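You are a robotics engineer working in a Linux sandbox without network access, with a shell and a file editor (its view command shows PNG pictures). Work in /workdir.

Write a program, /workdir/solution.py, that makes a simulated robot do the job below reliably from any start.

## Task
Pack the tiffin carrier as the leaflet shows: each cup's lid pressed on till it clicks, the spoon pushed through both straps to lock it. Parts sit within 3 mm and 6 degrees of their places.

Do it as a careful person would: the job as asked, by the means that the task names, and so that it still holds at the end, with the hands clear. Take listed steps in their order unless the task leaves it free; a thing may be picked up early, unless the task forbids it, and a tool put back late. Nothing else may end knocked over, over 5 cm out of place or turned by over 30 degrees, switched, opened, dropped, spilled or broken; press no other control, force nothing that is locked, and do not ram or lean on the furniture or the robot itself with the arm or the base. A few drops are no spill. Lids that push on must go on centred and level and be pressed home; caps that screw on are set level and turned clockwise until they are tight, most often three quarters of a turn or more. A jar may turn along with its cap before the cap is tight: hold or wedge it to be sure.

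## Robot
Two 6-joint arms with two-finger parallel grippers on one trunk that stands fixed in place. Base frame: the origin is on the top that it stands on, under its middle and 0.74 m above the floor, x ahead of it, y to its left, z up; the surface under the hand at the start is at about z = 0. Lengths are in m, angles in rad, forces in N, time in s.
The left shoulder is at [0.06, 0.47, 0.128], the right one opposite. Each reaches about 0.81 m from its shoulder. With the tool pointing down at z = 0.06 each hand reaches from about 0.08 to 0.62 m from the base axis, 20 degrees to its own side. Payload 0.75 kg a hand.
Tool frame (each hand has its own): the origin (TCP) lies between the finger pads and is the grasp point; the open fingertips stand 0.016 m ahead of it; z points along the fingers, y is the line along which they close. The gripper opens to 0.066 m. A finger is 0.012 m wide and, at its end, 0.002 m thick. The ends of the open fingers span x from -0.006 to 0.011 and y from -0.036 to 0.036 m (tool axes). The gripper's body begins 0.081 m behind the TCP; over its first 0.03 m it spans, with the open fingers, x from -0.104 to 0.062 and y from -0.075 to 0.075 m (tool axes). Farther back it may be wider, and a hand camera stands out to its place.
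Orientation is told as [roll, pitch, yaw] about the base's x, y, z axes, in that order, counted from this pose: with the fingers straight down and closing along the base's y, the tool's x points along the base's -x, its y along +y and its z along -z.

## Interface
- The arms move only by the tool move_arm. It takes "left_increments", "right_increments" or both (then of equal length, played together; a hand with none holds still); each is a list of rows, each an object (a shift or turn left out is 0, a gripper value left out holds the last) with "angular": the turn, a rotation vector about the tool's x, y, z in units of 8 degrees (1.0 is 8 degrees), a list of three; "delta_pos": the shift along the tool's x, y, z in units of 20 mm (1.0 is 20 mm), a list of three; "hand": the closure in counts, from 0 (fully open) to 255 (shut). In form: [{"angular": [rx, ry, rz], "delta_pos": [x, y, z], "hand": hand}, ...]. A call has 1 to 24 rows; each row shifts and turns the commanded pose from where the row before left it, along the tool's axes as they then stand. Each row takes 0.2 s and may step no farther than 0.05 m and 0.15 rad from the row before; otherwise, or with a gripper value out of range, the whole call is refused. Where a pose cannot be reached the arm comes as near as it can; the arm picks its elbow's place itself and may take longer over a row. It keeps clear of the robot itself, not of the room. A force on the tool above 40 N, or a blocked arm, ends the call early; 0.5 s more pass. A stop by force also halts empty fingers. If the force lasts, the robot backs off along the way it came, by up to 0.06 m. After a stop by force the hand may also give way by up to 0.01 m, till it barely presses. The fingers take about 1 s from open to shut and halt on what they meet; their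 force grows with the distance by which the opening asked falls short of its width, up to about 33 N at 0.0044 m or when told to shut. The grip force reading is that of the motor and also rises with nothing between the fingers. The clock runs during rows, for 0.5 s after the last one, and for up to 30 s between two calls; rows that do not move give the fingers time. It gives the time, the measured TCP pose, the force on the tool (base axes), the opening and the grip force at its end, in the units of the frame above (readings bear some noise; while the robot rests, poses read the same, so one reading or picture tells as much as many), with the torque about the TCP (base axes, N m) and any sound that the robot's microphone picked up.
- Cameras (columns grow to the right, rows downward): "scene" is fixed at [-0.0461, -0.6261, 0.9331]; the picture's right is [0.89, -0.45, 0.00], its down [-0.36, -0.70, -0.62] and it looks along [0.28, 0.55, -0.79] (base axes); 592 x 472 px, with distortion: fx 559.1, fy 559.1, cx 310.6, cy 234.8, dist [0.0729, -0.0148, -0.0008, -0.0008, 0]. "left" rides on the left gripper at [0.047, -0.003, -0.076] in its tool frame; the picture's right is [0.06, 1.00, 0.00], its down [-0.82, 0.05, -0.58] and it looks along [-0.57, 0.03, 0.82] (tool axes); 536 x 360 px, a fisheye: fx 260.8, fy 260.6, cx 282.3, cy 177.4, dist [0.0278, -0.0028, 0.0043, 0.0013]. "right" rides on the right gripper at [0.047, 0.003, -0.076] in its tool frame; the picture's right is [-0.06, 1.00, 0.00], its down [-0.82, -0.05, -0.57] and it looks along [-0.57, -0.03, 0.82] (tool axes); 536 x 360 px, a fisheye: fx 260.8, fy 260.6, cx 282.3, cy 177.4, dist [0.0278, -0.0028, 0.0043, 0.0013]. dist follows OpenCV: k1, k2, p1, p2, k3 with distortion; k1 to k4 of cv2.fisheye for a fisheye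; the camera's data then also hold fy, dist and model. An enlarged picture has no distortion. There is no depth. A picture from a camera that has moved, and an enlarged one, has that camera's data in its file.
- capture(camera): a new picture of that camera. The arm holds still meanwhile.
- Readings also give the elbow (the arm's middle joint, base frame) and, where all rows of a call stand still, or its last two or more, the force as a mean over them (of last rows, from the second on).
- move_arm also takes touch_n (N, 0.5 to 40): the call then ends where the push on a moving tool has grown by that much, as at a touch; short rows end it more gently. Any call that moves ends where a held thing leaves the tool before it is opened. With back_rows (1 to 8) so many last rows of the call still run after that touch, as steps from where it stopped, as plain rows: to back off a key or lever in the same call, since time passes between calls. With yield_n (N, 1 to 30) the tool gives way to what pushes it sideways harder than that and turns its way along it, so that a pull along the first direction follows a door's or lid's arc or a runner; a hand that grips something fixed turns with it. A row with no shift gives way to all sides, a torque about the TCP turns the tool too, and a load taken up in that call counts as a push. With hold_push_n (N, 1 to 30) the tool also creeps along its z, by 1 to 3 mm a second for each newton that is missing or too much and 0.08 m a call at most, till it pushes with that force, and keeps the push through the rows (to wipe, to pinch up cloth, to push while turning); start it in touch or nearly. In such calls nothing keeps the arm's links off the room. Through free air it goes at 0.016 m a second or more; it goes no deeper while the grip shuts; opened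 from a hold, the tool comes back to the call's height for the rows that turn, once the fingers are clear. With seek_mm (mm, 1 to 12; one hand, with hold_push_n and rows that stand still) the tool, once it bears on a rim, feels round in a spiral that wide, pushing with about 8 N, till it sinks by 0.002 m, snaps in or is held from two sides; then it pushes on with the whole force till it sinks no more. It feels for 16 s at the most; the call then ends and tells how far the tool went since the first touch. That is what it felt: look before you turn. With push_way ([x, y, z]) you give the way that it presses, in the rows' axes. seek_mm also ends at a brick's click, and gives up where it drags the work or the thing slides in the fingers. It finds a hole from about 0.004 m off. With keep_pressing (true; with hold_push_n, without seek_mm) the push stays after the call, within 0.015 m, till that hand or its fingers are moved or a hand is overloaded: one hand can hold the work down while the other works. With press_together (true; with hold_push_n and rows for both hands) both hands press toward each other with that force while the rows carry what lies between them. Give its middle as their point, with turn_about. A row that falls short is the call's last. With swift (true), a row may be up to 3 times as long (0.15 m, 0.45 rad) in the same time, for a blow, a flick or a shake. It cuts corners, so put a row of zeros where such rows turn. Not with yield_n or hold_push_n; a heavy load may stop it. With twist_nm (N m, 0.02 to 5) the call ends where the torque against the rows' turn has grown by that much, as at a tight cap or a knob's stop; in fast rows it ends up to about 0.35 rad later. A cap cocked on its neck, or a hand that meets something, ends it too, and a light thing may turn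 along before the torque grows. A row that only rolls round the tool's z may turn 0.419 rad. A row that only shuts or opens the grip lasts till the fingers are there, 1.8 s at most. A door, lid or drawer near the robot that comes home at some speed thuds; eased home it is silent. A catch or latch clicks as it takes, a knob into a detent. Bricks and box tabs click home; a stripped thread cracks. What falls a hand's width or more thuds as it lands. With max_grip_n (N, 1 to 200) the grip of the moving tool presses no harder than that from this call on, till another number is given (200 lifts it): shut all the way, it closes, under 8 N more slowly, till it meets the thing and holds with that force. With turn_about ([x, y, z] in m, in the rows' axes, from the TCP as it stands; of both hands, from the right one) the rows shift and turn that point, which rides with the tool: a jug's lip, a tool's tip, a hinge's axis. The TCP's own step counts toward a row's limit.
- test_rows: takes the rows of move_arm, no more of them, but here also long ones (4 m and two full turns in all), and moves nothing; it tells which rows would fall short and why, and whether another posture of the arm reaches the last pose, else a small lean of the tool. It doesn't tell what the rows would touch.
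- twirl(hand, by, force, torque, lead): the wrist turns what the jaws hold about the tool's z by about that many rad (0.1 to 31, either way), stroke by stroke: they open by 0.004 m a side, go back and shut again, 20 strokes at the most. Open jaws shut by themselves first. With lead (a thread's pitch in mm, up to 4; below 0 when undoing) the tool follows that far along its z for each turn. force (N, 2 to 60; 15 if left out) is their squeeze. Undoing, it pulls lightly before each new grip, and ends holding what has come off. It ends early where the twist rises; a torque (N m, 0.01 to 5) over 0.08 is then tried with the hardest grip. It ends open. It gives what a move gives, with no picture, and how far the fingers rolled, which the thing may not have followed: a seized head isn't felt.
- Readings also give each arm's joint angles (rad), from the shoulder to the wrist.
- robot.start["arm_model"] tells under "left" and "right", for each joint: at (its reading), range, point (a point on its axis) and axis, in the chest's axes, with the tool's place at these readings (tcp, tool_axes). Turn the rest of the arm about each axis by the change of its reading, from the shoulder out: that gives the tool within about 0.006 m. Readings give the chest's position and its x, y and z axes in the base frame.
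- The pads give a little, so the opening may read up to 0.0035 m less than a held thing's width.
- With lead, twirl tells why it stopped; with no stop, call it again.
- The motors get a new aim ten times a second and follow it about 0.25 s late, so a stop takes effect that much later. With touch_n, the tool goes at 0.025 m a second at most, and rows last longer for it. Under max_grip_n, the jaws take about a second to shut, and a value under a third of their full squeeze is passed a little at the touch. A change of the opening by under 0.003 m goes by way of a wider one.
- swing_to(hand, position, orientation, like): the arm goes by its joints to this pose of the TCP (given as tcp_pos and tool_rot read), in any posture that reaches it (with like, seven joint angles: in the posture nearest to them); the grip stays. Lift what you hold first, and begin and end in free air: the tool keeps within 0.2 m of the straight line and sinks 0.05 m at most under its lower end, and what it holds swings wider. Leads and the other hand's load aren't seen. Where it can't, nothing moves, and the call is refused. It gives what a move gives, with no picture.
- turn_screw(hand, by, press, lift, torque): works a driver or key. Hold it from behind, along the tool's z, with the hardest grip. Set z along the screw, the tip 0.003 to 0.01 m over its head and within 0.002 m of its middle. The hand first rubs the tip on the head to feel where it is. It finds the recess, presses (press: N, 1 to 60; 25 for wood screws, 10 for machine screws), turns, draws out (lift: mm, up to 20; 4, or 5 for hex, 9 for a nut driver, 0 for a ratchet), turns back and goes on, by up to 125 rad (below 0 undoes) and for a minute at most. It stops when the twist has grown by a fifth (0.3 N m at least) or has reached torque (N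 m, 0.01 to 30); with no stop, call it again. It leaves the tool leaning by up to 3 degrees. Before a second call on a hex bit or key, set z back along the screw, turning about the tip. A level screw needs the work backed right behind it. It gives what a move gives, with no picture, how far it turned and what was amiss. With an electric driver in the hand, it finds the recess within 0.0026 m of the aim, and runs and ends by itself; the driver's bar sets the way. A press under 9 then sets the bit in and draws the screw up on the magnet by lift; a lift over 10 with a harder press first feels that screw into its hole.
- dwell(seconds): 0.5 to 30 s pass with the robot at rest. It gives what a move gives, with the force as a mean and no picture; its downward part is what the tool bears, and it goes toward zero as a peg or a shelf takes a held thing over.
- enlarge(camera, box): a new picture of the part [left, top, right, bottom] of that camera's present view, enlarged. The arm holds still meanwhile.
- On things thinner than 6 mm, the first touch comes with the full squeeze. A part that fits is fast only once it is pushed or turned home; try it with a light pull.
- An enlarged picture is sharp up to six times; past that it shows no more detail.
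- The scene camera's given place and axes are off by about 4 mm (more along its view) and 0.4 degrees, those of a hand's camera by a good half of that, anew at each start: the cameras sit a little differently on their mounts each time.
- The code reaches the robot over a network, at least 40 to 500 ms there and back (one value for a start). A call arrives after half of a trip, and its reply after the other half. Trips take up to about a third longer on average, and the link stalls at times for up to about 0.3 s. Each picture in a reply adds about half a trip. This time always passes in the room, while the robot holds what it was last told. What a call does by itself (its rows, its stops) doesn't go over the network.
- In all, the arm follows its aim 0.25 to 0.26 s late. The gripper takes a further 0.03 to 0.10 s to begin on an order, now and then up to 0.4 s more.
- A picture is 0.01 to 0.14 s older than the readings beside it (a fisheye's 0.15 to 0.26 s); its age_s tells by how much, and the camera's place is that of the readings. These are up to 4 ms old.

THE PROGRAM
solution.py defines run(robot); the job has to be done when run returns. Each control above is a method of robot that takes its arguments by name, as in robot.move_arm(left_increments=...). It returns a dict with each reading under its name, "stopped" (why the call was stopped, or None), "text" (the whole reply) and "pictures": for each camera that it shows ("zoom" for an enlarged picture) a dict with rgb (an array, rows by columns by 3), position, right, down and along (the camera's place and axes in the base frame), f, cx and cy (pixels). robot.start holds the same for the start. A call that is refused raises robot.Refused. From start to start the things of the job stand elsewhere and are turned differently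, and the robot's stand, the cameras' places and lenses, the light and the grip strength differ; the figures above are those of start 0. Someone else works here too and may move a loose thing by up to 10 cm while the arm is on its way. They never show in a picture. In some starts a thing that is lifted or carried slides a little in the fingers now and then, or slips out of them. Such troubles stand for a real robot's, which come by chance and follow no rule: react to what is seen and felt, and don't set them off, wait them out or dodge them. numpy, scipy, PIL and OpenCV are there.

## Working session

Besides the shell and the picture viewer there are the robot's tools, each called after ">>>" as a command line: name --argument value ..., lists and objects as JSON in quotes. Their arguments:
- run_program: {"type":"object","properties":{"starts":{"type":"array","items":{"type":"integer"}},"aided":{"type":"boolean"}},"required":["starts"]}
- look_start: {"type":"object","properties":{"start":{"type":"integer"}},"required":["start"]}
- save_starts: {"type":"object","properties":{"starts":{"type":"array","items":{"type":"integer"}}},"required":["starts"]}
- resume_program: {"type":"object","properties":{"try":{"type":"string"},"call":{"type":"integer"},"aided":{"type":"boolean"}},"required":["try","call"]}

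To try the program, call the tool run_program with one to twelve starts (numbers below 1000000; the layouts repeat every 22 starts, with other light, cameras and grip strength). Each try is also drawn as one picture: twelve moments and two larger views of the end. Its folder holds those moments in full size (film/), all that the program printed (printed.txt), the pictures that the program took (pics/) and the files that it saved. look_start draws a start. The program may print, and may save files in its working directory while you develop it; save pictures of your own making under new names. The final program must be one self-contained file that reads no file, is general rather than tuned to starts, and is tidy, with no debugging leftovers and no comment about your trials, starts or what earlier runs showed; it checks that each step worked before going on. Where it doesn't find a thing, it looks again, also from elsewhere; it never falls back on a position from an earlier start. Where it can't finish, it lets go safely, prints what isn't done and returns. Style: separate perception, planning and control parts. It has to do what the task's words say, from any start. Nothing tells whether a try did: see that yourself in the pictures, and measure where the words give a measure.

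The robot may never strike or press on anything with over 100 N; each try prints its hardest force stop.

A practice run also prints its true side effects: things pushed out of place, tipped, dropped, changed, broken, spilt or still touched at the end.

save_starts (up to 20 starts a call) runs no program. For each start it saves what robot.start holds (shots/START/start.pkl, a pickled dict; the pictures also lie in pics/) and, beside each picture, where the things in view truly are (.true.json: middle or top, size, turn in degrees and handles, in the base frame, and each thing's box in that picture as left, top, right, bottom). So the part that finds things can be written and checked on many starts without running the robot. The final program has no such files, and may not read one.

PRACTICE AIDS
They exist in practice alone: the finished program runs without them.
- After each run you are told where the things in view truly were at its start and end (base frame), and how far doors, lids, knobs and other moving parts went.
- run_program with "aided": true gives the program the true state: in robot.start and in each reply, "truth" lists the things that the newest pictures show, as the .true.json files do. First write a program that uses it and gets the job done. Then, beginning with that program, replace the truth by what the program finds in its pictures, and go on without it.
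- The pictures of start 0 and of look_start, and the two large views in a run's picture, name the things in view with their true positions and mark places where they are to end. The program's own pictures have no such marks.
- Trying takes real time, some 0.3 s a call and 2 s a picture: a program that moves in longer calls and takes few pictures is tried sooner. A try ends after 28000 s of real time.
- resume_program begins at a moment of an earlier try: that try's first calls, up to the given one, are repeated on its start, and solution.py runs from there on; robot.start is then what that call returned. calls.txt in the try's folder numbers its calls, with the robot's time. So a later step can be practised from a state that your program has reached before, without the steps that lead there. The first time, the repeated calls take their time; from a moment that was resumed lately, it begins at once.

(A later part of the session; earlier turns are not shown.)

```bash
cd /workdir; cat src/70_control.py src/80_job.py
```

```text
# ======================================================================================
# Control
# ======================================================================================

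FAST, STEADY, SLOW = 0.17, 0.06, 0.03


class Arm:
    """Drives a limb. A joint rests off its command by its droop and trails it by its friction."""

    FRICTION = np.array([[3, 9, 8, 2.5, 4.5, 2.5], [0, 1.8, 0, 0, 0, 0]]) * 1e-3
    DROOP = np.array([[0, 3.5, 0, 0, 1.5, 0], [0, 3, 1.7, 8, 4, 0]]) * 1e-3
    COMPLIANCE = np.array([7, 4.2, 2, 25, 12, 60]) * 1e-3

    def __init__(self, robot, world, limb):
        self.robot, self.world, self.limb = robot, world, limb
        self.aim = limb.reckoned(limb.joints)
        self.trims = {way: np.zeros(6) for way in (-1, 1)}
        self.reply, self.clicked = robot.start, False

    def call(self, control, **arguments):
        try:
            self.reply = control(**arguments)
        except self.robot.Refused as refusal:
            raise Setback(f"a move was refused: {refusal}") from refusal
        self.clicked |= any(sound in str(self.reply.get("heard")) for sound in ("snap", "click"))
        for limb in self.world.limbs.values():
            before = limb.joints
            limb.read(self.reply)
            self.world.unsettle(limb, 0.002 * np.sqrt(abs(limb.joints - before)))
        if self.reply["stopped"]:
            self.aim = self.limb.reckoned(self.limb.joints)
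            raise Blocked(f"the arm stopped: {self.reply['stopped']}")

    def play(self, rows, opening, **options):
        if opening is not None:
            rows[0]["hand"] = int(round(255 * (1 - opening / FULL_OPENING)))
        for chunk in np.array_split(rows, -(-len(rows) // 24)):
            self.call(self.robot.move_arm, **{self.limb.name + "_increments": list(chunk)}, **options)

    def command(self, joints, ways, push=0 * UP):
        """The joint command that holds these readings, each joint moving one way or resting."""
        held = self.world.held_by(self.limb)
        forces = [(2, PAD, -push)] + ([(2, held.local[:3, 3], -UP * WEIGHTS[held.kind])] if held else [])
        load = gravity_torques(joints)
        trim = (self.trims[1] * (1 + ways) + self.trims[-1] * (1 - ways)) / 2
        return (joints + trim + ways * (self.FRICTION[0] + self.FRICTION[1] * abs(load))
                - self.DROOP[0] - self.DROOP[1] * load - self.COMPLIANCE * joint_torques(joints, forces))

    def send(self, commands, opening=None):
        """Plays joint commands as rows; the robot keeps its last aim between calls."""
        rows = []
        for goal in map(self.limb.reckoned, commands):
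            start, delta = self.aim, difference(goal, self.aim)
            count = int(max(norm(delta[:3]) / 0.048, norm(delta[3:]) / 0.145)) + 1
            for k in range(count):
                aim = nudged(start, delta * (k + 1) / count)
                step = inverse(self.aim) @ aim
                rows.append({"delta_pos": (step[:3, 3] / 0.02).tolist(),
                             "angular": (vector_of(step[:3, :3]) / (8 * DEG)).tolist()})
                self.aim = aim
        self.play(rows, opening)

    def regain_aim(self):
        """Sets the robot's aim anew, as it shifts it by itself near its body; a straight elbow is bent up."""
        name, joints = self.limb.name, self.limb.joints
        posture = list(self.reply[name + "_joint angles"])
        if posture[3] < 0.33:
            joints = joints + (1.1 - joints[2]) * np.array([0, -0.75, 1, 0, -0.25, 0])
            posture[1::2] = joints[[1, 2, 4]].tolist()
        aim = self.limb.reckoned(self.command(joints, 0))
        angles = Rotation.from_matrix(aim[:3, :3] @ TOOL_DOWN).as_euler("xyz")
        with suppress(Setback):
            self.call(self.robot.swing_to, hand=name, position=aim[:3, 3].tolist(),
                      orientation=angles.tolist(), like=posture)
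            self.aim = aim

    def paced(self, path, speed):
        """One joint vector for each row of a path, starting and ending softly."""
        tools = [self.limb.reckoned(joints) for joints in path]
        deltas = np.array([difference(b, a) for a, b in zip(tools, tools[1:])])
        effort = np.cumsum(np.r_[0, np.maximum(norm(deltas[:, :3]), 0.3 * norm(deltas[:, 3:])) + 1e-9])
        count = int(effort[-1] / (0.2 * speed) + min(2, effort[-1] / 0.01)) + 1
        rates = np.minimum(2.5, np.minimum(np.arange(count), np.arange(count)[::-1]) + 1)
        marks = np.cumsum(rates) / rates.sum() * effort[-1]
        return list(np.array([np.interp(marks, effort, column) for column in np.transpose(path)]).T)

    def follow(self, legs, speed, free=True, opening=None):
        """Follows joint paths, leading each joint by its friction; in free air it learns the lead."""
        commands, last = [], self.limb.joints
        for path in legs:
            rows = self.paced([last] + path, speed)
            moves = np.ptp([last] + rows, axis=0) > 0.0012
            for joints in rows:
                ways, last = np.sign(joints - last) * moves, joints
                commands.append(self.command(joints, ways))
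        self.send(commands + commands[-1:] + [self.command(last, 0)], opening)
        if free and abs(last - self.limb.joints).max() > 0.025:
            self.regain_aim()
        elif free:
            for way, trim in self.trims.items():
                trim += 0.3 * (ways == way) * np.clip(last - self.limb.joints, -0.008, 0.008)
                trim.clip(-0.015, 0.015, out=trim)

    def slide(self, goal, speed=STEADY, free=True, opening=None):
        path = straight(self.limb, self.limb.pose(), goal)
        if abs(np.diff([self.limb.joints] + path, axis=0)).max() > 0.6:
            raise Setback("the arm cannot go straight there")
        self.follow([path], speed, free, opening)

    def settle(self, goal, points, tolerance, direction=UP, free=True):
        """Tries until these points of the tool are within the tolerance (mm, across and along)."""
        for _ in range(5):
            if (deviation(self.limb.pose(), goal, points, direction) < np.multiply(tolerance, MM)).all():
                break
            self.slide(goal, SLOW, free)

    def press(self, goal, push):
        """Aims at the goal while the fingertips push with this force."""
        joints = self.limb.solve(goal)
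        ways = np.clip((self.limb.solve(pose(unit(push) * MM) @ goal) - joints) / 0.001, -1, 1)
        start = joints_for(inverse(self.limb.shoulder) @ self.aim)
        self.send(np.linspace(start, self.command(joints, ways, push), 4)[1:])

    def relax(self):
        self.send([self.command(self.limb.joints, 0)])

    def grip(self, opening, force=FULL_SQUEEZE):
        self.play([{}], opening, max_grip_n=force)


# ======================================================================================
# The job: handling one thing
# ======================================================================================

FINGERTIPS = np.array([PAD + [0, 0.01, 0], PAD - [0, 0.01, 0]])


def view(x, y, yaw, lean=0):
    return pose([x, y, SAFE_HEIGHT], rot_z(yaw * DEG) @ rot_y(lean * DEG) @ TOOL_DOWN)


RESTS = {"left": view(0.30, 0.47, 35), "right": view(0.06, -0.88, -90)}
VIEWS = [("left", RESTS["left"]), ("right", view(0.36, -0.33, 35, 10)), ("right", view(0.28, -0.42, 0, 15)),
         ("left", view(0.24, 0.27, -105, 10)), ("left", view(0.36, 0.25, -20)), ("left", view(0.25, 0.45, 115, 10))]


class Handler:
    """Takes things and puts them down, looking before and after each step."""

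    def __init__(self, robot):
        self.world = World(robot.start)
        self.eyes, self.planner = Eyes(robot, self.world), Planner(self.world)
        self.tracker = Tracker(self.eyes)
        self.arms = {limb: Arm(robot, self.world, limb) for limb in self.world.limbs.values()}
        self.limb, self.grasp = self.world.limbs["left"], None

    @property
    def arm(self):
        return self.arms[self.limb]

    def lift(self, limb):
        rise = self.planner.rise(limb)
        if rise:
            self.arms[limb].slide(raised(limb.pose(), rise))

    def approach(self, limb, goal, lowest=0):
        """Takes the tool through free air to where a straight way leads on to the goal."""
        self.lift(limb)
        self.arms[limb].regain_aim()
        self.arms[limb].follow(self.planner.route(limb, goal, lowest), FAST)

    def park(self, *limbs):
        for limb in limbs:
            if deviation(limb.pose(), RESTS[limb.name], PALM.skin).max() > 0.04:
                self.approach(limb, RESTS[limb.name], SAFE_HEIGHT)

    def survey(self, wanted, least=0):
        """Looks over the table from ever more places, until the wanted things are found."""
        world = self.world
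        self.park(self.limb, *self.arms)
        self.tracker.take_stock(self.eyes.overview())
        for count, (opening, (name, goal)) in enumerate(itertools.product((FULL_OPENING, 5 * MM), VIEWS)):
            limb = world.limbs[name]
            if count >= least and not set(wanted) & set(world.missing):
                break
            with suppress(Setback):
                self.approach(limb, goal, SAFE_HEIGHT)
                if not world.held_by(limb) and abs(limb.opening - opening) > 3 * MM:
                    self.arms[limb].grip(opening)
                self.tracker.take_stock(self.eyes.calibrate(limb))
            if name == "left" and goal is not RESTS[name] and set(wanted) & set(world.missing):
                self.tracker.take_stock(self.eyes.overview())

    def seek(self, thing):
        """Looks for a missing thing near where it was, and then all over the table."""
        eyes, world = self.eyes, self.world
        if thing in world.things:
            Search(eyes, eyes.hand_picture(self.limb)).run()
        if thing in world.things and thing in world.missing:
            Search(eyes, eyes.scene_picture(thing, margin=0.14)).run()
        if thing in world.missing:
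            self.survey([thing])
        if thing in world.missing:
            raise Unfinished(f"the {thing.kind} is nowhere to be seen")

    def pick(self, kind):
        """The loose thing of this kind that is nearest to the frame."""
        if not self.world.loose(kind):
            self.seek(next(thing for thing in self.world.missing if thing.kind == kind))
        return min(self.world.loose(kind), key=lambda thing: distance(thing, self.tracker.frame.pose()))

    def take(self, thing, transfer):
        def above(height):
            tool = thing.pose() @ grasp.tool
            return raised(tool, digging(tool, grasp.width)) @ pose(height * unit(tool[2, :3] * [1, 0, 1]))

        self.park(*(limb for limb in self.arms if limb is not transfer.limb))
        limb, grasp = self.limb, self.grasp = transfer.limb, transfer.grasp
        arm, eyes, tracker = self.arm, self.eyes, self.tracker
        thing.turn(transfer.turn)
        hover = lookout(thing, above(0))
        self.approach(limb, hover)
        if norm(difference(limb.pose(), hover)[:3]) > 25 * MM:
            tracker.check_frame(eyes.scene_picture(tracker.frame, margin=0.08))
            arm.slide(hover, FAST / 2)
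        if self.planner.gauge(limb, FULL_OPENING)(limb.joints) > FREE_AIR / 2:
            arm.grip(FULL_OPENING)
        picture = eyes.calibrate(limb)
        tracker.recognise(picture, thing)
        tracker.review(picture, hover, thing)
        if deviation(lookout(thing, above(0)), hover, FINGERTIPS).max() > 15 * MM:
            raise Setback("it has been moved")
        if thing.kind in TIERS:
            tracker.check_lugs(picture, thing)
        arm.slide(above(27 * MM), opening=grasp.opening)
        tracker.recognise(eyes.hand_picture(limb), thing)
        arm.settle(above(25 * MM), FINGERTIPS, (2.5, 6))
        arm.slide(above(3 * MM))
        arm.settle(above(0), FINGERTIPS, (1, 1.5))
        if digging(raised(above(0), -MM), grasp.width):
            arm.press(above(0), -2 * UP)
        arm.grip(0, grasp.force)
        if not max(0.45 * grasp.width, grasp.width - 5 * MM) < limb.opening < grasp.width + 3 * MM:
            arm.grip(grasp.opening)
            self.world.loosen(thing, TIPPED if thing.kind == "spoon" else NUDGED)
            raise Setback("the fingers missed it")
        self.world.hand_over(thing, limb)
        self.world.loosen(thing, slip_of(thing) + spread(1, 1, 1, 1))

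    def check_hold(self, thing, seat):
        """A thing that has twisted in the fingers may only go back to the table."""
        if self.limb.opening < 0.6 * MM:
            self.world.lose(thing)
            raise Setback("it has slipped out of the fingers")
        if seat.base and self.limb.opening < 0.45 * self.grasp.width:
            raise Setback("it has twisted in the fingers")

    def deliver(self, thing, seat):
        """Carries what is held to a seat and presses it on; unless it has to click, it is let go there."""
        station = seat.station_of(thing)
        if station in (None, len(seat.way) - 1):
            self.lift(self.limb)
            self.check_hold(thing, seat)
            self.eyes.measure([self.eyes.hand_picture(self.limb)], thing, slip_of(thing), 9 * slip_of(thing))
            turn, station = self.planner.turn_for(thing, self.grasp, seat), len(seat.way) - 1
            if turn is None:
                raise Setback("it cannot be put there as it sits in the hand")
            thing.turn(inverse(turn))
            self.approach(self.limb, seat.pose(station) @ inverse(thing.local))
            if thing.kind in TIERS:
                picture = self.eyes.scene_picture(thing)
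                if self.eyes.measure([picture], thing, slip_of(thing)):
                    self.tracker.check_lugs(picture, thing)
        else:
            thing.turn(seat.nearest_turn(thing))
        self.arm.clicked = False
        self.lead_in(thing, seat, station)
        self.press_on(thing, seat)
        if seat.then:
            self.world.loosen(seat.base, SLID)
            self.world.pin(thing, seat.pose(), spread(0.2, 0.4, 0.5, 50), seat.base)
            self.world.hand_over(seat.base, thing)
        elif not isinstance(seat, Stroke):
            self.let_go(thing, seat)

    def lead_in(self, thing, seat, station):
        """Leads what is held from station to station; where it snags or slides, it goes back by one."""
        def goal():
            return seat.pose(station) @ pose(seat.tight * shift * MM) @ inverse(thing.local)

        limb, arm, planned = self.limb, self.arm, thing.local
        shift, shifts, advanced = 0, itertools.cycle((1.2, -1.2, 0, 2.4, -2.4, 0)), False
        try:
            for _ in range(len(seat.way) + 12):
                if seat.then and arm.clicked:
                    return
                self.check_hold(thing, seat)
                seen = self.tracker.watch(limb, thing, seat) or seat.base is None
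                turned = tilt_of(inverse(planned) @ thing.local) > MOST_TILT
                if turned and not self.planner.has_room(thing, self.grasp, seat):
                    raise Setback("it has turned in the fingers")
                if seen and (seat.miss(thing, station) < seat.LEEWAY).all():
                    arm.settle(goal(), carry(thing.local, thing.shape.skin), seat.aims[station],
                               seat.direction(), free=station > 0)
                    if station == 0:
                        return
                    station, advanced = station - 1, True
                elif advanced:
                    station, advanced, shift = station + 1, False, next(shifts)
                else:
                    station = min(station + 1, len(seat.way) - 1)
                arm.slide(goal(), 1.5 * SLOW, free=station > 0)
            raise Setback("it does not go in")
        except Setback:
            self.back_out(seat, station)
            raise

    def back_out(self, seat, station):
        """Goes back along the seat's way without turning the hand."""
        tool, (here, *places) = self.limb.pose(), seat.poses()[station:]
        for place in places:
            self.arm.slide(pose(place[:3, 3] - here[:3, 3]) @ tool, 1.5 * SLOW)

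    def press_on(self, thing, seat):
        arm, goal = self.arm, seat.pose() @ inverse(thing.local)
        for force in seat.forces:
            arm.press(goal, -UP * force)
            if arm.clicked:
                break
        if seat.then and not arm.clicked:
            arm.slide(seat.pose(2) @ inverse(thing.local))
            self.world.loosen(seat.base, SLID)
            raise Setback("it did not click")
        if seat.forces:
            arm.relax()

    def let_go(self, thing, seat):
        self.world.hand_over(thing, seat.base)
        self.arm.grip(self.grasp.release)
        self.arm.slide(raised(self.limb.pose(), 45 * MM))
        self.tracker.see_off(self.limb, thing, seat)

    def spot_for(self, thing):
        """A free spot on the table for a thing as it sits in the hand, or None."""
        spots = self.planner.spots(thing)
        return next((spot for spot in spots if self.planner.turn_for(thing, self.grasp, spot) is not None), None)

    def fill(self, seat, thing):
        """Brings a thing to its seat; after a setback it goes on from how things then stand."""
        grasps, spot, setbacks, blocks = grasps_for(thing), None, 0, 0
        for _ in range(18):
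            seat = seat.then if seat.then and seat.base.bearer is thing else seat
            try:
                if self.tracker.frame in self.world.missing:
                    self.seek(self.tracker.frame)
                elif thing in self.world.missing:
                    self.seek(thing)
                elif thing.bearer is self.limb:
                    if setbacks:
                        self.arm.grip(0, self.grasp.force)
                    self.deliver(thing, (self.spot_for(thing) if setbacks > 2 else spot) or seat)
                    if isinstance(seat, Stroke) and thing.bearer:
                        return
                elif seat.holds(thing):
                    return
                elif (transfer := self.planner.transfer(thing, seat, grasps)).limb:
                    self.take(thing, transfer)
                    spot, setbacks = None if transfer.seat is seat else transfer.seat, 0
                else:
                    self.sweep_in(thing)
            except Setback as setback:
                print(f"{thing.kind}: {setback}")
                setbacks += 1
                if isinstance(setback, Blocked):
                    grasps, blocks = [grasp for grasp in grasps if grasp is not self.grasp], blocks + 1
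                if blocks > 3:
                    break
        raise Unfinished(f"the {thing.kind} could not be brought to its place")

    def sweep_in(self, thing):
        """Sweeps a cup or lid that no hand can take nearer with the spoon."""
        if thing.kind not in ROUND or thing.bearer:
            raise Unfinished(f"no arm can bring the {thing.kind} to its place")
        spoon = self.pick("spoon")
        self.fill(self.planner.stroke(spoon, thing), spoon)
        self.world.lose(thing)
        self.withdraw()

    def withdraw(self):
        """Sets down what is still held, on a free spot if possible, and takes both hands away."""
        for attempt in range(4):
            with suppress(Setback):
                thing = self.world.held_by(self.limb)
                spot = thing and attempt < 2 and self.spot_for(thing)
                if spot:
                    self.deliver(thing, spot)
                elif thing:
                    self.arm.slide(raised(self.limb.pose(), -self.planner.descent(self.limb)))
                    self.world.hand_over(thing, None)
                    self.arm.grip(self.grasp.release)
                self.park(self.limb, *self.arms)


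# ======================================================================================
# The job: the leaflet's steps
# ======================================================================================

class Packer:
    """Packs the carrier from the bottom up."""

    def __init__(self, handler):
        self.handler, self.world, self.frame = handler, handler.world, handler.tracker.frame
        self.to_do = ["rice tier", "empty tier", *["pickle cup"] * 3, *["lid"] * 3,
                      "empty tier", *["chutney cup"] * 3, *["lid"] * 3, "cover", "spoon"]

    def put_next(self, seat):
        thing = self.handler.pick(self.to_do[0])
        self.handler.fill(seat, thing)
        self.to_do.pop(0)
        return thing

    def lock_side(self):
        """The frame looks the same from both ends; the spoon's bowl goes where the arms reach better."""
        spoon, planner = self.handler.pick("spoon"), self.handler.planner
        return min((0, np.pi), key=lambda side: planner.effort(spoon, spoon_seat(self.frame, side).poses()))

    def pack(self):
        self.handler.survey(list(self.world.missing), least=2)
        self.handler.pick("frame")
        self.put_next(tier_seat(self.frame, 0))
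        side = self.lock_side()
        bearings = np.add(CUP_BEARINGS, side)
        for level in (1, 2):
            dish = self.put_next(tier_seat(self.frame, level))
            cups = [self.put_next(cup_seat(dish, bearing)) for bearing in bearings]
            for cup, bearing in zip(cups, bearings):
                self.put_next(lid_seat(cup, dish, bearing))
        self.put_next(cover_seat(self.frame))
        self.put_next(spoon_seat(self.frame, side))


def run(robot):
    handler = Handler(robot)
    packer = Packer(handler)
    try:
        packer.pack()
    except (Setback, Unfinished) as reason:
        print(f"Not finished: {reason}. Not packed: {', '.join(packer.to_do)}.")
    handler.withdraw()
```

```bash
cd /workdir; cat src/00_head.py src/40_world.py src/55_tracker.py; cat exp/r10.py
```

```text
"""Packs a tiffin carrier: three tiers, six lidded cups, the cover and the locking spoon.

Models      shapes of the parts and of the robot, and the arms' kinematics
Perception  fits those shapes to the edges in pictures; one Kalman filter holds the
            poses of the parts and the calibration errors of the arms and cameras
Planning    grasps, set-down spots and collision-free paths
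Control     follows joint paths while making up for the joints' friction
Job         the leaflet's steps, each of them checked before the next
"""
import itertools
from collections import namedtuple
from contextlib import suppress
from functools import lru_cache

import cv2
import numpy as np
from scipy.linalg import block_diag
from scipy.spatial import ConvexHull, cKDTree
from scipy.spatial.transform import Rotation

MM = 1e-3
DEG = np.pi / 180
AHEAD, _, UP = np.eye(3)
HANDS = ("left", "right")


class Setback(Exception):
    """A step did not work out this time."""


class Blocked(Setback):
    """An arm has met something."""


class Unfinished(Exception):
    """The job cannot go on."""


# ======================================================================================
# Models: poses
# ======================================================================================

def rot_x(angle):
    c, s = np.cos(angle), np.sin(angle)
    return np.array([[1, 0, 0], [0, c, -s], [0, s, c]])


def rot_y(angle):
    c, s = np.cos(angle), np.sin(angle)
    return np.array([[c, 0, s], [0, 1, 0], [-s, 0, c]])


def rot_z(angle):
    c, s = np.cos(angle), np.sin(angle)
    return np.array([[c, -s, 0], [s, c, 0], [0, 0, 1]])


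def rot_of(vector):
    return cv2.Rodrigues(np.asarray(vector, float))[0]


def vector_of(rot):
    sine = np.array([rot[2, 1] - rot[1, 2], rot[0, 2] - rot[2, 0], rot[1, 0] - rot[0, 1]]) / 2
    return sine if np.trace(rot) > 2.99999 else cv2.Rodrigues(rot)[0].ravel()


def pose(position=(0, 0, 0), rot=None):
    result = np.eye(4)
    result[:3, 3] = position
    if rot is not None:
        result[:3, :3] = rot
    return result


def inverse(t):
    return pose(-t[:3, 3] @ t[:3, :3], t[:3, :3].T)


def carry(t, points):
    return np.asarray(points) @ t[:3, :3].T + t[:3, 3]


def nudged(t, delta):
    """The pose shifted by delta[:3] and turned about its own origin by delta[3:]."""
    return pose(t[:3, 3] + delta[:3], rot_of(delta[3:]) @ t[:3, :3])


def difference(t, reference):
    """The delta that nudges the reference onto t."""
    return np.r_[t[:3, 3] - reference[:3, 3], vector_of(t[:3, :3] @ reference[:3, :3].T)]


def raised(t, height):
    return pose(UP * height) @ t


def yaw_of(t):
    return np.arctan2(t[1, 0], t[0, 0])


def tilt_of(t):
    return np.arccos(np.clip(t[2, 2], -1, 1))


def levelled(t, height=None):
    """The pose turned upright by the shortest way, at the given height if there is one."""
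    axis = np.cross(t[:3, 2], UP)
    rot = rot_of(axis / (norm(axis) + 1e-12) * tilt_of(t)) @ t[:3, :3]
    return pose([t[0, 3], t[1, 3], t[2, 3] if height is None else height], rot)


def lever(offset):
    """Maps a delta about one origin to the same motion about an origin at this offset."""
    result = np.eye(6)
    x, y, z = offset
    result[:3, 3:] = [[0, z, -y], [-z, 0, x], [y, -x, 0]]
    return result


def norm(vectors):
    return np.linalg.norm(vectors, axis=-1)


def unit(vectors):
    return vectors / (norm(vectors)[..., None] + 1e-12)


def wrapped(angle):
    return (angle + np.pi) % (2 * np.pi) - np.pi


def deviation(place, goal, points, direction=UP):
    """How far these points are from where the goal would have them: across a direction and along it."""
    shifts = carry(place, points) - carry(goal, points)
    along = shifts @ direction
    return np.array([norm(shifts - np.outer(along, direction)).max(), abs(along).max()])


def spread(across, height, tilt, turn):
    """Covariance of a delta from its standard deviations in mm and degrees."""
    return np.diag(np.square([across * MM, across * MM, height * MM,
                              tilt * DEG, tilt * DEG, turn * DEG]))


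# ======================================================================================
# Perception: the world model
# ======================================================================================

STILL = spread(0, 0, 0, 0)
Match = namedtuple("Match", "fit slack")


class Thing:
    """A part or a camera, with its pose relative to its bearer: a limb, a thing or none."""

    def __init__(self, kind, local, bearer=None):
        self.kind, self.shape = kind, SHAPES.get(kind)
        self.local, self.bearer = local, bearer

    def pose(self):
        return base_of(self.bearer) @ self.local

    def goes_with(self, other):
        return other in (self, self.bearer) or isinstance(self.bearer, Thing) and self.bearer.goes_with(other)

    def turn(self, turn):
        self.local = self.local @ turn

    def correct(self, change):
        self.local = nudged(self.local, change)


def base_of(bearer):
    return np.eye(4) if bearer is None else bearer.pose()


def axes_of(bearer):
    """Turns a delta from the bearer's axes into the base's."""
    return np.kron(np.eye(2), base_of(bearer)[:3, :3])


def stacked(readings):
    rows, values, noises = zip(*readings)
    return np.concatenate(rows), np.concatenate(values), block_diag(*noises)


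class World:
    """A Kalman filter over the poses of things and cameras and the errors of the limbs.

    A thing that has gone missing stays among the things, as an obstacle, until it is found.
    """

    def __init__(self, start):
        self.things, self.slots, self.doubt = [], {}, np.zeros((0, 0))
        self.limbs = {name: self.enrol(Limb(name, start), Limb.DOUBT) for name in HANDS}
        self.clutter, self.ground = [], ConvexHull([*ring(0.05), self.limbs["left"].shoulder[:2, 3]])
        self.cameras = {}
        for name, data in start["pictures"].items():
            limb = self.limbs.get(name)
            camera = Thing("camera", inverse(base_of(limb)) @ camera_pose(data), limb)
            doubt = spread(2.3, 2.8, 0.25, 0.25) if limb else spread(5, 6, 0.45, 0.45)
            self.cameras[name] = self.enrol(camera, doubt)
        self.missing = [self.enrol(Thing(kind, pose()), np.zeros((6, 6)))
                        for kind, count in KIT.items() for _ in range(count)]

    def enrol(self, item, doubt):
        slot = self.slots[item] = slice(len(self.doubt), len(self.doubt) + len(doubt))
        self.doubt = np.pad(self.doubt, (0, len(doubt)))
        self.doubt[slot, slot] = doubt
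        return item

    def known(self):
        return [thing for thing in self.things if not any(map(thing.goes_with, self.missing))]

    def loose(self, kind):
        return [thing for thing in self.known() if thing.kind == kind and thing.bearer is None]

    def lose(self, thing):
        """Takes it that the thing is no longer where it was; if it was carried, it has fallen."""
        self.hand_over(thing, None)
        thing.local = levelled(thing.local, 0)
        self.missing.append(thing)

    def find(self, thing, place, doubt):
        """Takes a missing thing to be at this place, whatever was known of it before."""
        slot = self.slots[thing]
        self.doubt[slot] = self.doubt[:, slot] = 0
        self.doubt[slot, slot] = doubt
        thing.bearer, thing.local = None, place
        self.missing.remove(thing)
        self.ground = ConvexHull(np.r_[self.ground.points, carry(place, thing.shape.skin[::12])[:, :2]])
        if thing not in self.things:
            self.things.append(thing)
            if thing.kind == "spoon":
                self.clutter.append((SPOON_REST, levelled(place, 0)))

    def held_by(self, limb):
        return next((thing for thing in self.things if thing.bearer is limb), None)

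    def slopes(self, item, origin):
        """How the item's delta about this origin depends on the state."""
        if item is None:
            return np.zeros((6, len(self.doubt)))
        is_limb = isinstance(item, Limb)
        result = self.slopes(None if is_limb else item.bearer, origin)
        own = item.sensitivity() if is_limb else axes_of(item.bearer)
        result[:, self.slots[item]] = lever(origin - item.pose()[:3, 3]) @ own
        return result

    def surprise(self, rows, values, noise):
        return values @ np.linalg.solve(rows @ self.doubt @ rows.T + noise, values)

    def update(self, rows, values, noise):
        shared = rows @ self.doubt
        gain = np.linalg.solve(shared @ rows.T + noise, shared).T
        lessened = self.doubt - gain @ shared
        self.doubt = (lessened + lessened.T) / 2
        for item, slot in self.slots.items():
            item.correct(gain[slot] @ values)

    def loosen(self, thing, doubt):
        """Allows that the thing has moved on its bearer."""
        axes, slot = axes_of(thing.bearer), self.slots[thing]
        self.doubt[slot, slot] += axes.T @ doubt @ axes

    def unsettle(self, limb, angles):
        """Allows that the joints' offsets have changed by about these angles."""
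        index = self.slots[limb].start + np.arange(6)
        self.doubt[index, index] += np.square(angles)

    def pin(self, thing, place, doubt, reference=None):
        """Takes in that the thing stands at this place, as seen from the reference."""
        origin = thing.pose()[:3, 3]
        rows = self.slopes(thing, origin) - self.slopes(reference, origin)
        self.update(rows, difference(place, thing.pose()), doubt)

    def hand_over(self, thing, bearer):
        place = thing.pose()
        change = np.eye(len(self.doubt))
        change[self.slots[thing]] = axes_of(bearer).T @ (self.slopes(thing, place[:3, 3])
                                                         - self.slopes(bearer, place[:3, 3]))
        self.doubt = change @ self.doubt @ change.T
        thing.bearer, thing.local = bearer, inverse(base_of(bearer)) @ place

    def fixtures(self):
        return [(HEAD_POLE, pose())] + [limb.base() for limb in self.limbs.values()] + self.clutter


class Eyes:
    """Takes pictures and corrects the world model by them."""

    def __init__(self, robot, world):
        self.robot, self.world = robot, world
        self.scene_lens = Lens(robot.start["pictures"]["scene"])

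    def hand_picture(self, limb):
        picture = Picture(self.robot.capture(camera=limb.name)["pictures"][limb.name], limb.name)
        start = self.robot.start
        mount = inverse(Limb(limb.name, start).pose()) @ camera_pose(start["pictures"][limb.name])
        limb.read_pose(picture.read_pose @ inverse(mount))
        return picture

    def scene_tile(self, centre, width):
        size = self.scene_lens.size
        half = size / size[0] * np.clip(width, size[0] / 6, size[0]) / 2
        centre = np.clip(centre, half, size - half)
        corners = np.r_[centre - half, centre + half].round().astype(int)
        return self.robot.enlarge(camera="scene", box=corners.tolist())["pictures"]["zoom"]

    def scene_picture(self, *things, margin=0.03):
        """An enlarged view of these things."""
        lens, view = self.scene_lens, inverse(self.world.cameras["scene"].pose())
        points = np.concatenate([carry(view @ thing.pose(), thing.shape.skin) for thing in things])
        pixels = lens.project(points)
        extent = np.ptp(pixels, axis=0) + 2 * margin * lens.focal / points[:, 2].mean()
        centre = (pixels.min(axis=0) + pixels.max(axis=0)) / 2
        return Picture(self.scene_tile(centre, (extent / lens.size).max() * lens.size[0]), "scene")

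    def overview(self):
        size = self.scene_lens.size
        return Picture(mosaic([self.scene_tile(size * [u, v], 0.37 * size[0])
                               for u, v in itertools.product((0, 0.5, 1), repeat=2)]), "scene")

    def screens(self, picture, things=(), margin=-0.3 * MM):
        """What may hide these things in the picture."""
        world = self.world
        screens = [(*fixture, 3 * MM) for fixture in world.fixtures()]
        for name, limb in world.limbs.items():
            if name == picture.camera:
                screens += [(*link, 1.2 * MM) for link in limb.shapes() if link[0] is not PALM]
            else:
                screens += [(*link, 3 * MM) for link in limb.shapes()]
        return screens + [(t.shape, t.pose(), margin) for t in world.known() if t not in things]

    def outline(self, picture, thing):
        return visible_outline(thing.shape, thing.pose(), picture, self.world.cameras[picture.camera].pose(),
                               self.screens(picture, [thing]))

    def match(self, picture, anchor, samples, slack):
        """Fits edge samples that go with the anchor, which may have moved within the slack."""
        world, camera = self.world, self.world.cameras[picture.camera]
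        origin = samples[:, 0].mean(axis=0)
        slopes = world.slopes(anchor, origin) - world.slopes(camera, origin)
        shift = lever(origin - base_of(anchor)[:3, 3])
        return Fit(picture, camera.pose(), samples, origin,
                   slopes @ world.doubt @ slopes.T + shift @ slack @ shift.T)

    def reading(self, fit, anchor, blur=STILL):
        """Rows, values and noise for the filter; the blur is what the samples' own errors leave open."""
        camera = self.world.cameras[fit.picture.camera]
        slopes = self.world.slopes(anchor, fit.origin) - self.world.slopes(camera, fit.origin)
        floor = np.hypot(0.2, 0.4 * fit.pixel / MM)
        noise = np.eye(6) + fit.rows @ (blur + spread(floor, floor, 0.25, 0.2)) @ fit.rows.T
        return fit.rows @ slopes, fit.values, noise

    def best_fit(self, picture, thing, slacks):
        """Fits a thing with all that it bears, trying ever wider slacks while the fit is poor."""
        outlines = [self.outline(picture, part) for part in self.world.things if part.goes_with(thing)]
        samples = np.concatenate([outline for outline, _ in outlines])
        if len(samples) < 16 or max(share for _, share in outlines) < 0.15:
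            return None
        best = Match(self.match(picture, thing, samples, STILL), slacks[0] if slacks else STILL)
        for rank, slack in enumerate(slacks):
            fit = self.match(picture, thing, samples, slack)
            if fit.quality > (max(best.fit.quality + 0.08, 0.5) if rank else best.fit.quality + 0.03):
                best = Match(fit, slack)
            if best.fit.quality > 0.6:
                break
        return best

    def accept(self, matches, thing):
        """Takes in fits if they agree with each other and, within their slack, with the model."""
        world, doubt = self.world, self.world.doubt.copy()
        reading = stacked([self.reading(fit, thing) for fit, _ in matches])
        if world.surprise(*reading) > 6 + 4 * len(matches):
            world.loosen(thing, max((slack for _, slack in matches), key=np.trace))
        if world.surprise(*reading) > 40:
            world.doubt = doubt
            return False
        world.update(*reading)
        return True

    def measure(self, pictures, thing, *slacks):
        """Corrects the pose of a thing, which may have moved within the slacks before the pictures.

        Tells whether it is there, or None if the pictures cannot show that.
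        """
        matches = list(filter(None, (self.best_fit(picture, thing, slacks) for picture in pictures)))
        good = sorted((m for m in matches if m.fit.quality > 0.42), key=lambda m: -m.fit.quality)
        before = thing.pose()
        if not (good and (self.accept(good, thing) or self.accept(good[:1], thing))):
            return False if matches else None
        if len(slacks) > 1 and deviation(thing.pose(), before, thing.shape.skin).max() > 10 * MM:
            self.world.loosen(thing, slacks[0])
            return self.measure(pictures, thing)
        return True

    def calibrate(self, limb):
        """Takes a picture with a hand's camera and corrects that limb and the things around it."""
        picture = self.hand_picture(limb)
        self.check_mount(picture)
        self.align(picture)
        return picture

    def align(self, picture):
        """Finds where a hand's camera is from all the things that are roughly known."""
        limb = self.world.limbs[picture.camera]
        samples = np.concatenate([self.outline(picture, thing)[0] for thing in self.world.known()
                                  if not thing.goes_with(limb)] + [np.zeros((0, 4, 3))])
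        if len(samples) > 30:
            fit = self.match(picture, None, samples, spread(2, 2, 0.1, 0.1))
            reading = self.reading(fit, None, spread(2, 2, 0.5, 0.5))
            if fit.quality > 0.3 and self.world.surprise(*reading) < 30:
                self.world.update(*reading)

    def check_mount(self, picture):
        """Finds how a hand's camera sits from the fingers that it shows."""
        limb, camera = self.world.limbs[picture.camera], self.world.cameras[picture.camera]
        samples = np.concatenate([visible_outline(*finger, picture, camera.pose(), [])[0]
                                  for finger in limb.shapes()[3:]])
        blur = spread(0.2, 0.3, 0.3, 0.3)
        fit = self.match(picture, limb, samples, blur)
        reading = self.reading(fit, limb, blur)
        if fit.quality > 0.5 and self.world.surprise(*reading) < 30:
            self.world.update(*reading)


# ======================================================================================
# Perception: keeping track of things that may have moved
# ======================================================================================

SLID, NUDGED, TIPPED = spread(2, 0.1, 0.1, 0.5), spread(3, 0.1, 0.1, 3), spread(3, 2, 2.5, 3)
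SHOVED, MOVED = spread(12, 0.1, 0.1, 8), spread(45, 0.1, 0.1, 15)


def slip_of(thing):
    """How far a held thing may slide and turn between the pads."""
    shift = lever(thing.pose()[:3, 3] - carry(thing.bearer.pose(), PAD)) @ axes_of(thing.bearer)
    return shift @ np.diag(np.square([2 * MM, 0.5 * MM, 2 * MM, 4 * DEG, 4 * DEG, 2.5 * DEG])) @ shift.T


def play_of(part):
    """How far a part of the stack may slide at a touch."""
    return SLID / 25 if part.kind in (*TIERS, "cover") else SLID


def distance(thing, place):
    return norm(thing.pose()[:2, 3] - place[:2, 3])


class Tracker:
    """Checks that things are where the world model has them."""

    def __init__(self, eyes):
        self.eyes, self.world = eyes, eyes.world
        self.frame = next(thing for thing in self.world.missing if thing.kind == "frame")

    def take_bearings(self, picture, *without):
        """Refines the camera's pose together with the poses of the things on the table."""
        for thing in sorted(self.world.known(), key=lambda t: distance(t, picture.read_pose)):
            if thing.bearer is None and thing not in without:
                self.eyes.measure([picture], thing)

    def take_stock(self, picture):
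        self.take_bearings(picture)
        Search(self.eyes, picture).run()

    def review(self, picture, place, without):
        """Checks the things around a place; one that is not seen counts as moved if it shows up elsewhere."""
        world = self.world
        unseen = [thing for thing in world.known()
                  if thing.bearer is None and thing not in (without, self.frame) and distance(thing, place) < 0.15
                  and self.eyes.measure([picture], thing, NUDGED) is False]
        if unseen:
            world.missing += unseen
            Search(self.eyes, picture).run()
            world.missing = [thing for thing in world.missing if thing not in unseen]

    def recognise(self, picture, thing):
        """Makes sure of a thing that is about to be taken; the scene camera has the second word."""
        eyes = self.eyes
        if not (eyes.measure([picture], thing, NUDGED, SHOVED)
                or eyes.measure([eyes.scene_picture(thing)], thing, NUDGED)):
            self.world.lose(thing)
            raise Setback("it is not where it was")

    def check_lugs(self, picture, tier):
        """From afar a tier's lugs are easily mistaken; a close picture settles where they are."""
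        scores = Search(self.eyes, picture).lug_scores(tier.kind, tier.pose(), self.eyes.screens(picture, [tier]))
        if scores.max() > scores[[-2, -1, 0, 1, 2]].max() + 1.3:
            tier.turn(LUG_TURNS[scores.argmax()])
            self.world.loosen(tier, spread(1, 0, 0, 3))
            raise Setback("its lugs are elsewhere than they seemed")

    def check_frame(self, *pictures):
        """Follows the frame with all that is in it; tells whether it seems to stand upright."""
        world, frame = self.world, self.frame
        before = frame.pose()
        world.loosen(frame, NUDGED / 200)
        gone = self.eyes.measure(pictures, frame, NUDGED, TIPPED, SHOVED, MOVED) is False
        tilt = tilt_of(frame.pose())
        if tilt > 0.2 * DEG:
            world.loosen(frame, TIPPED)
            world.pin(frame, levelled(frame.pose(), 0), spread(50, 0.1, 0.05, 50))
        if gone and not any(thing.bearer is frame for thing in world.things):
            world.lose(frame)
            raise Setback("the frame is not where it was")
        if distance(frame, before) > 15 * MM:
            raise Setback("the frame has been moved")
        return tilt < 1.2 * DEG and not gone

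    def neighbours(self, thing, seat):
        """The other parts that sit in the frame at about the seat's height."""
        return [part for part in self.world.things
                if part is not self.frame and part.goes_with(self.frame) and not part.goes_with(thing)
                and part.bearer.kind != "lid" and abs(part.pose()[2, 3] - seat.pose()[2, 3]) < 40 * MM]

    def watch(self, limb, thing, seat):
        """Looks with two cameras at a thing near its seat; tells whether both are seen and in order."""
        eyes = self.eyes
        shown = [thing, self.frame] if seat.base else [thing]
        pictures = [eyes.hand_picture(limb), eyes.scene_picture(*shown)]
        slack = slip_of(thing) if thing.bearer is limb else TIPPED
        self.take_bearings(pictures[0], *shown)
        self.world.loosen(thing, slack / 200)
        seen = eyes.measure(pictures, thing, slack, 9 * slack)
        steady = seat.base is None or self.check_frame(*pictures)
        for part in self.neighbours(thing, seat) if seat.base else []:
            eyes.measure(pictures, part, play_of(part))
        return bool(seen and steady)

    def see_off(self, limb, thing, seat):
        """Looks at a thing that was let go; if it stands about level on its support, it does so exactly."""
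        world = self.world
        world.loosen(thing, TIPPED / 4)
        for part in [self.frame, *self.neighbours(thing, seat)] if seat.base else []:
            world.loosen(part, play_of(part) / 9)
        if not (self.watch(limb, thing, seat) or self.watch(limb, thing, seat)):
            raise Setback("it is not seen where it was put")
        thing.turn(seat.nearest_turn(thing))
        if seat.forces and seat.miss(thing)[1] < 4 * MM:
            nested = seat.base is self.frame and seat.miss(thing)[0] < 6 * MM
            world.pin(thing, seat.pose(), spread(0.6 if nested else 50, 0.3, 0.15, 50), seat.base)


import sys
exec(open('/workdir/tools/replay.py').read())
name=sys.argv[1]; load(name)
P={}; S={}
for m in('hand_picture','scene_picture'): wrap(Eyes,m,lambda s,r,b,*a,m=m,**k: P.__setitem__(m,r))
def test(s,r,b,limb,lid,seat):
    if seat.then: S[lid]=seat
    seat=S.get(lid)
    if seat and lid.bearer is limb and seat.base.bearer is not lid and 75*MM<norm(seat.miss(lid)):
        eyes,cup=s.eyes,seat.base; standing=cup.local; out=[]
        for cup.local in (inverse(cup.bearer.pose())@lid.pose()@inverse(seat.way[0]),standing):
            sm=[eyes.outline(p,cup)[0] for p in P.values()]; sm=[x[x[:,0,2]<lid.pose()[2,3]-8*MM] for x in sm]
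            fits=[eyes.match(p,cup,x,SLID/4) for p,x in zip(P.values(),sm) if len(x)>10]
            out.append((round(sum((f.quality-.55)*len(f.samples) for f in fits)),[(f.picture.camera[0],round(f.quality*100),len(f.samples)) for f in fits]))
        print(len(DEV.log),round(lid.pose()[2,3]*1e3),'hang',*out[0],'stand',*out[1])
wrap(Tracker,'watch',test)
play(name,int(sys.argv[2]))
```

```bash
cd /workdir; cat tools/sub.py; cat tools/fake.py; cat tools/fsum.sh; grep -n "force" src/*.py | grep -v "^src/70" | head -30
```

```text
def sub(f,a,b):
    import glob; f=glob.glob('/workdir/src/%s*'%f)[0] if len(f)==2 else f
    s=open(f).read(); assert s.count(a)==1,(f,s.count(a),a); open(f,'w').write(s.replace(a,b))
# a kinematic stand-in for the robot: tests the planning and catches plain bugs before a real try
import sys,pickle,json,numpy as np
exec(compile(open(__import__('os').environ.get('SOL','/workdir/solution.py')).read(),'solution.py','exec'))
from scipy.spatial.transform import Rotation as Rot
from multiprocessing import Pool
class Fake:
    class Refused(Exception): pass
    def __init__(s,n):
        s.d=pickle.load(open(f'/tmp/world{n}.pkl','rb')); s.start=s.d['start']; s.start.pop('truth',0)
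        s.truth=pickle.load(open(f'/tmp/sv{n}.pkl','rb'))['truth']
        s.T={h:Limb(h,s.start).pose() for h in HANDS}; s.w={h:0.066 for h in HANDS}; s.t=0
    def rep(s):
        r=dict(s.start,pictures={},stopped=None,text='time',time=s.t)
        for h in HANDS:
            r[h+'_tcp_pos']=s.T[h][:3,3].tolist(); r[h+'_tool_rot']=Rot.from_matrix(s.T[h][:3,:3]@TOOL_DOWN).as_euler('xyz').tolist(); r[h+'_grip_width']=s.w[h]
            q=Limb(h,r).joints; r[h+'_joint angles']=[q[0],q[1],0,*q[2:]]
        return r
    def swing_to(s,**k): s.T[k['hand']]=pose(k['position'],Rot.from_euler('xyz',k['orientation']).as_matrix()@TOOL_DOWN); return s.rep()
    def move_arm(s,**k):
        json.dumps(k); s.t+=1
        for h in HANDS:
            rows=k.get(h+'_increments',[]); assert len(rows)<=24
            for r in rows:
                d=np.array(r.get('delta_pos',[0,0,0]))*.02; a=np.array(r.get('angular',[0,0,0]))*8*DEG; assert norm(d)<=.05 and norm(a)<=.15
                s.T[h]=s.T[h]@pose(d,rot_of(a)); s.t+=.2
                if 'hand' in r: s.w[h]=.066*(1-r['hand']/255) or G['H'].grasp.width
        return s.rep()
G={}
Arm.command=lambda s,j,w,push=None: j
_press=Arm.press
def press(s,*a): _press(s,*a); s.clicked=True
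Arm.press=press
Eyes.hand_picture=Eyes.scene_picture=Eyes.calibrate=Eyes.overview=lambda *a,**k: None
Eyes.measure=lambda *a,**k: True
class Search:
    def __init__(s,*a): pass
    def __getattr__(s,n): return lambda *a: []
def stock(s,picture):
    w=s.world
    for m in list(w.missing) if w.things and 'end' in G else []:
        if m in w.things: w.find(m,G['end'],spread(1,.1,.05,1))
    if w.things: return
    for k,T in G['R'].d['things']:
        if k=='spoon': T[2,3]=.0162
        w.find(next(m for m in w.missing if m.kind==k),T,spread(1,.1,.05,1))
    for m in list(w.missing):
        for t in G['R'].truth:
            T=pose(t['centre'][:2]+[0],rot_z(t['yaw']*DEG))
            if KIND.get(t['name'],t['name'])==m.kind and m in w.missing and all(distance(x,T)>.04 for x in w.things): w.find(m,T,spread(1,.1,.05,1)); say('added',m.kind,T[:2,3]*1e3)
    say('== frame',(s.frame.pose()[:2,3]*1e3).round(),round(yaw_of(s.frame.pose())/DEG))
Tracker.take_stock=stock; Tracker.check_lugs=Tracker.take_bearings=lambda *a: None
_hi=Handler.__init__
def hi(s,r): _hi(s,r); G['H']=s
Handler.__init__=hi
_route=Planner.route
def route(s,limb,goal,lowest):
    try: return _route(s,limb,goal,lowest)
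    except Setback:
        w=s.world; k=sum('NOWAY' in l for l in DEV.lines); say('NOWAY',limb.name,limb.pose()[:3,3]*1e3,limb.joints.round(2).tolist(),goal[:3,3]*1e3,limb.solve(goal).round(2).tolist())
        if k in (0,3): pickle.dump(dict(start=G['R'].start,things=[(t.kind,t.pose(),t.goes_with(limb)) for t in w.things],joints={h:(l.joints,l.opening) for h,l in w.limbs.items()},limb=limb.name,goal=goal,lowest=lowest,ground=w.ground.points),open(f'/tmp/noway{G["n"]}_{k}.pkl','wb'))
        raise
Planner.route=route
_st=Planner.stroke
def st(s,*a): r=_st(s,*a); G['end']=r.track[-1]; return r
Planner.stroke=st
def one(n):
    G['n']=n
    DEV.lines=[]; DEV.log=[]; G['R']=Fake(n); run(G['R'])
    open(f'/tmp/fake{n}.txt','w').write('\n'.join(DEV.lines)+'\n')
    return n
if __name__=='__main__':
    Pool(2).map(one,[int(a) for a in sys.argv[1:]] or [0,1,2,3,26]+list(range(5,22)),1)
for n in ${@:-0 1 2 3 26 5 6 7 8 9 10 11 12 13 14 15 16 17 18 19 20 21}; do f=/tmp/fake$n.txt; echo "$n $(grep '== frame' $f | cut -c13-) relays $(grep -c RELAY $f) t $(tail -1 $f | cut -c4-) $(grep 'SETBACK\|Error' $f | cut -c22-50 | sort | uniq -c | tr -s ' \n' ' ')"; done
src/20_robot.py:66:def joint_torques(joints, forces):
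src/20_robot.py:67:    """The torques from forces that act on the given links (0 to 2) at the given points."""
src/20_robot.py:74:    for link, point, force in forces:
src/20_robot.py:77:        torques[:count] += (np.cross(arms, force) * axes).sum(axis=1)[:count]
src/55_tracker.py:114:        if seat.forces and seat.miss(thing)[1] < 4 * MM:
src/60_planning.py:18:    def force(self):
src/60_planning.py:81:    with the forces in turn and has to end within the play. A part that clicks onto its base
src/60_planning.py:87:    def __init__(self, base, place, stations, axis=UP, forces=(2,), play=(4, 4), tight=0 * UP, then=None):
src/60_planning.py:88:        self.base, self.forces, self.play, self.then = base, forces, np.multiply(play, MM), then
src/60_planning.py:131:                         dict.fromkeys(offsets, (3, 5)), forces=())
src/60_planning.py:141:    return Seat(frame, pose(UP * height * MM), stations, forces=(3,))
src/60_planning.py:146:    return Seat(frame, pose(UP * (FRAME_FLOOR + 3 * TIER_PITCH) * MM), stations, forces=(3,), tight=AHEAD)
src/60_planning.py:161:                forces=(4, 7, 11, 15), then=closed)
src/60_planning.py:170:    return Seat(frame, line @ pose([-39.2 * MM, 0, 0]), stations, axis=AHEAD, forces=(), play=(7, 2.2),
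src/80_job.py:112:        arm.grip(0, grasp.force)
src/80_job.py:196:        for force in seat.forces:
src/80_job.py:197:            arm.press(goal, -UP * force)
src/80_job.py:204:        if seat.forces:
src/80_job.py:230:                        self.arm.grip(0, self.grasp.force)
```

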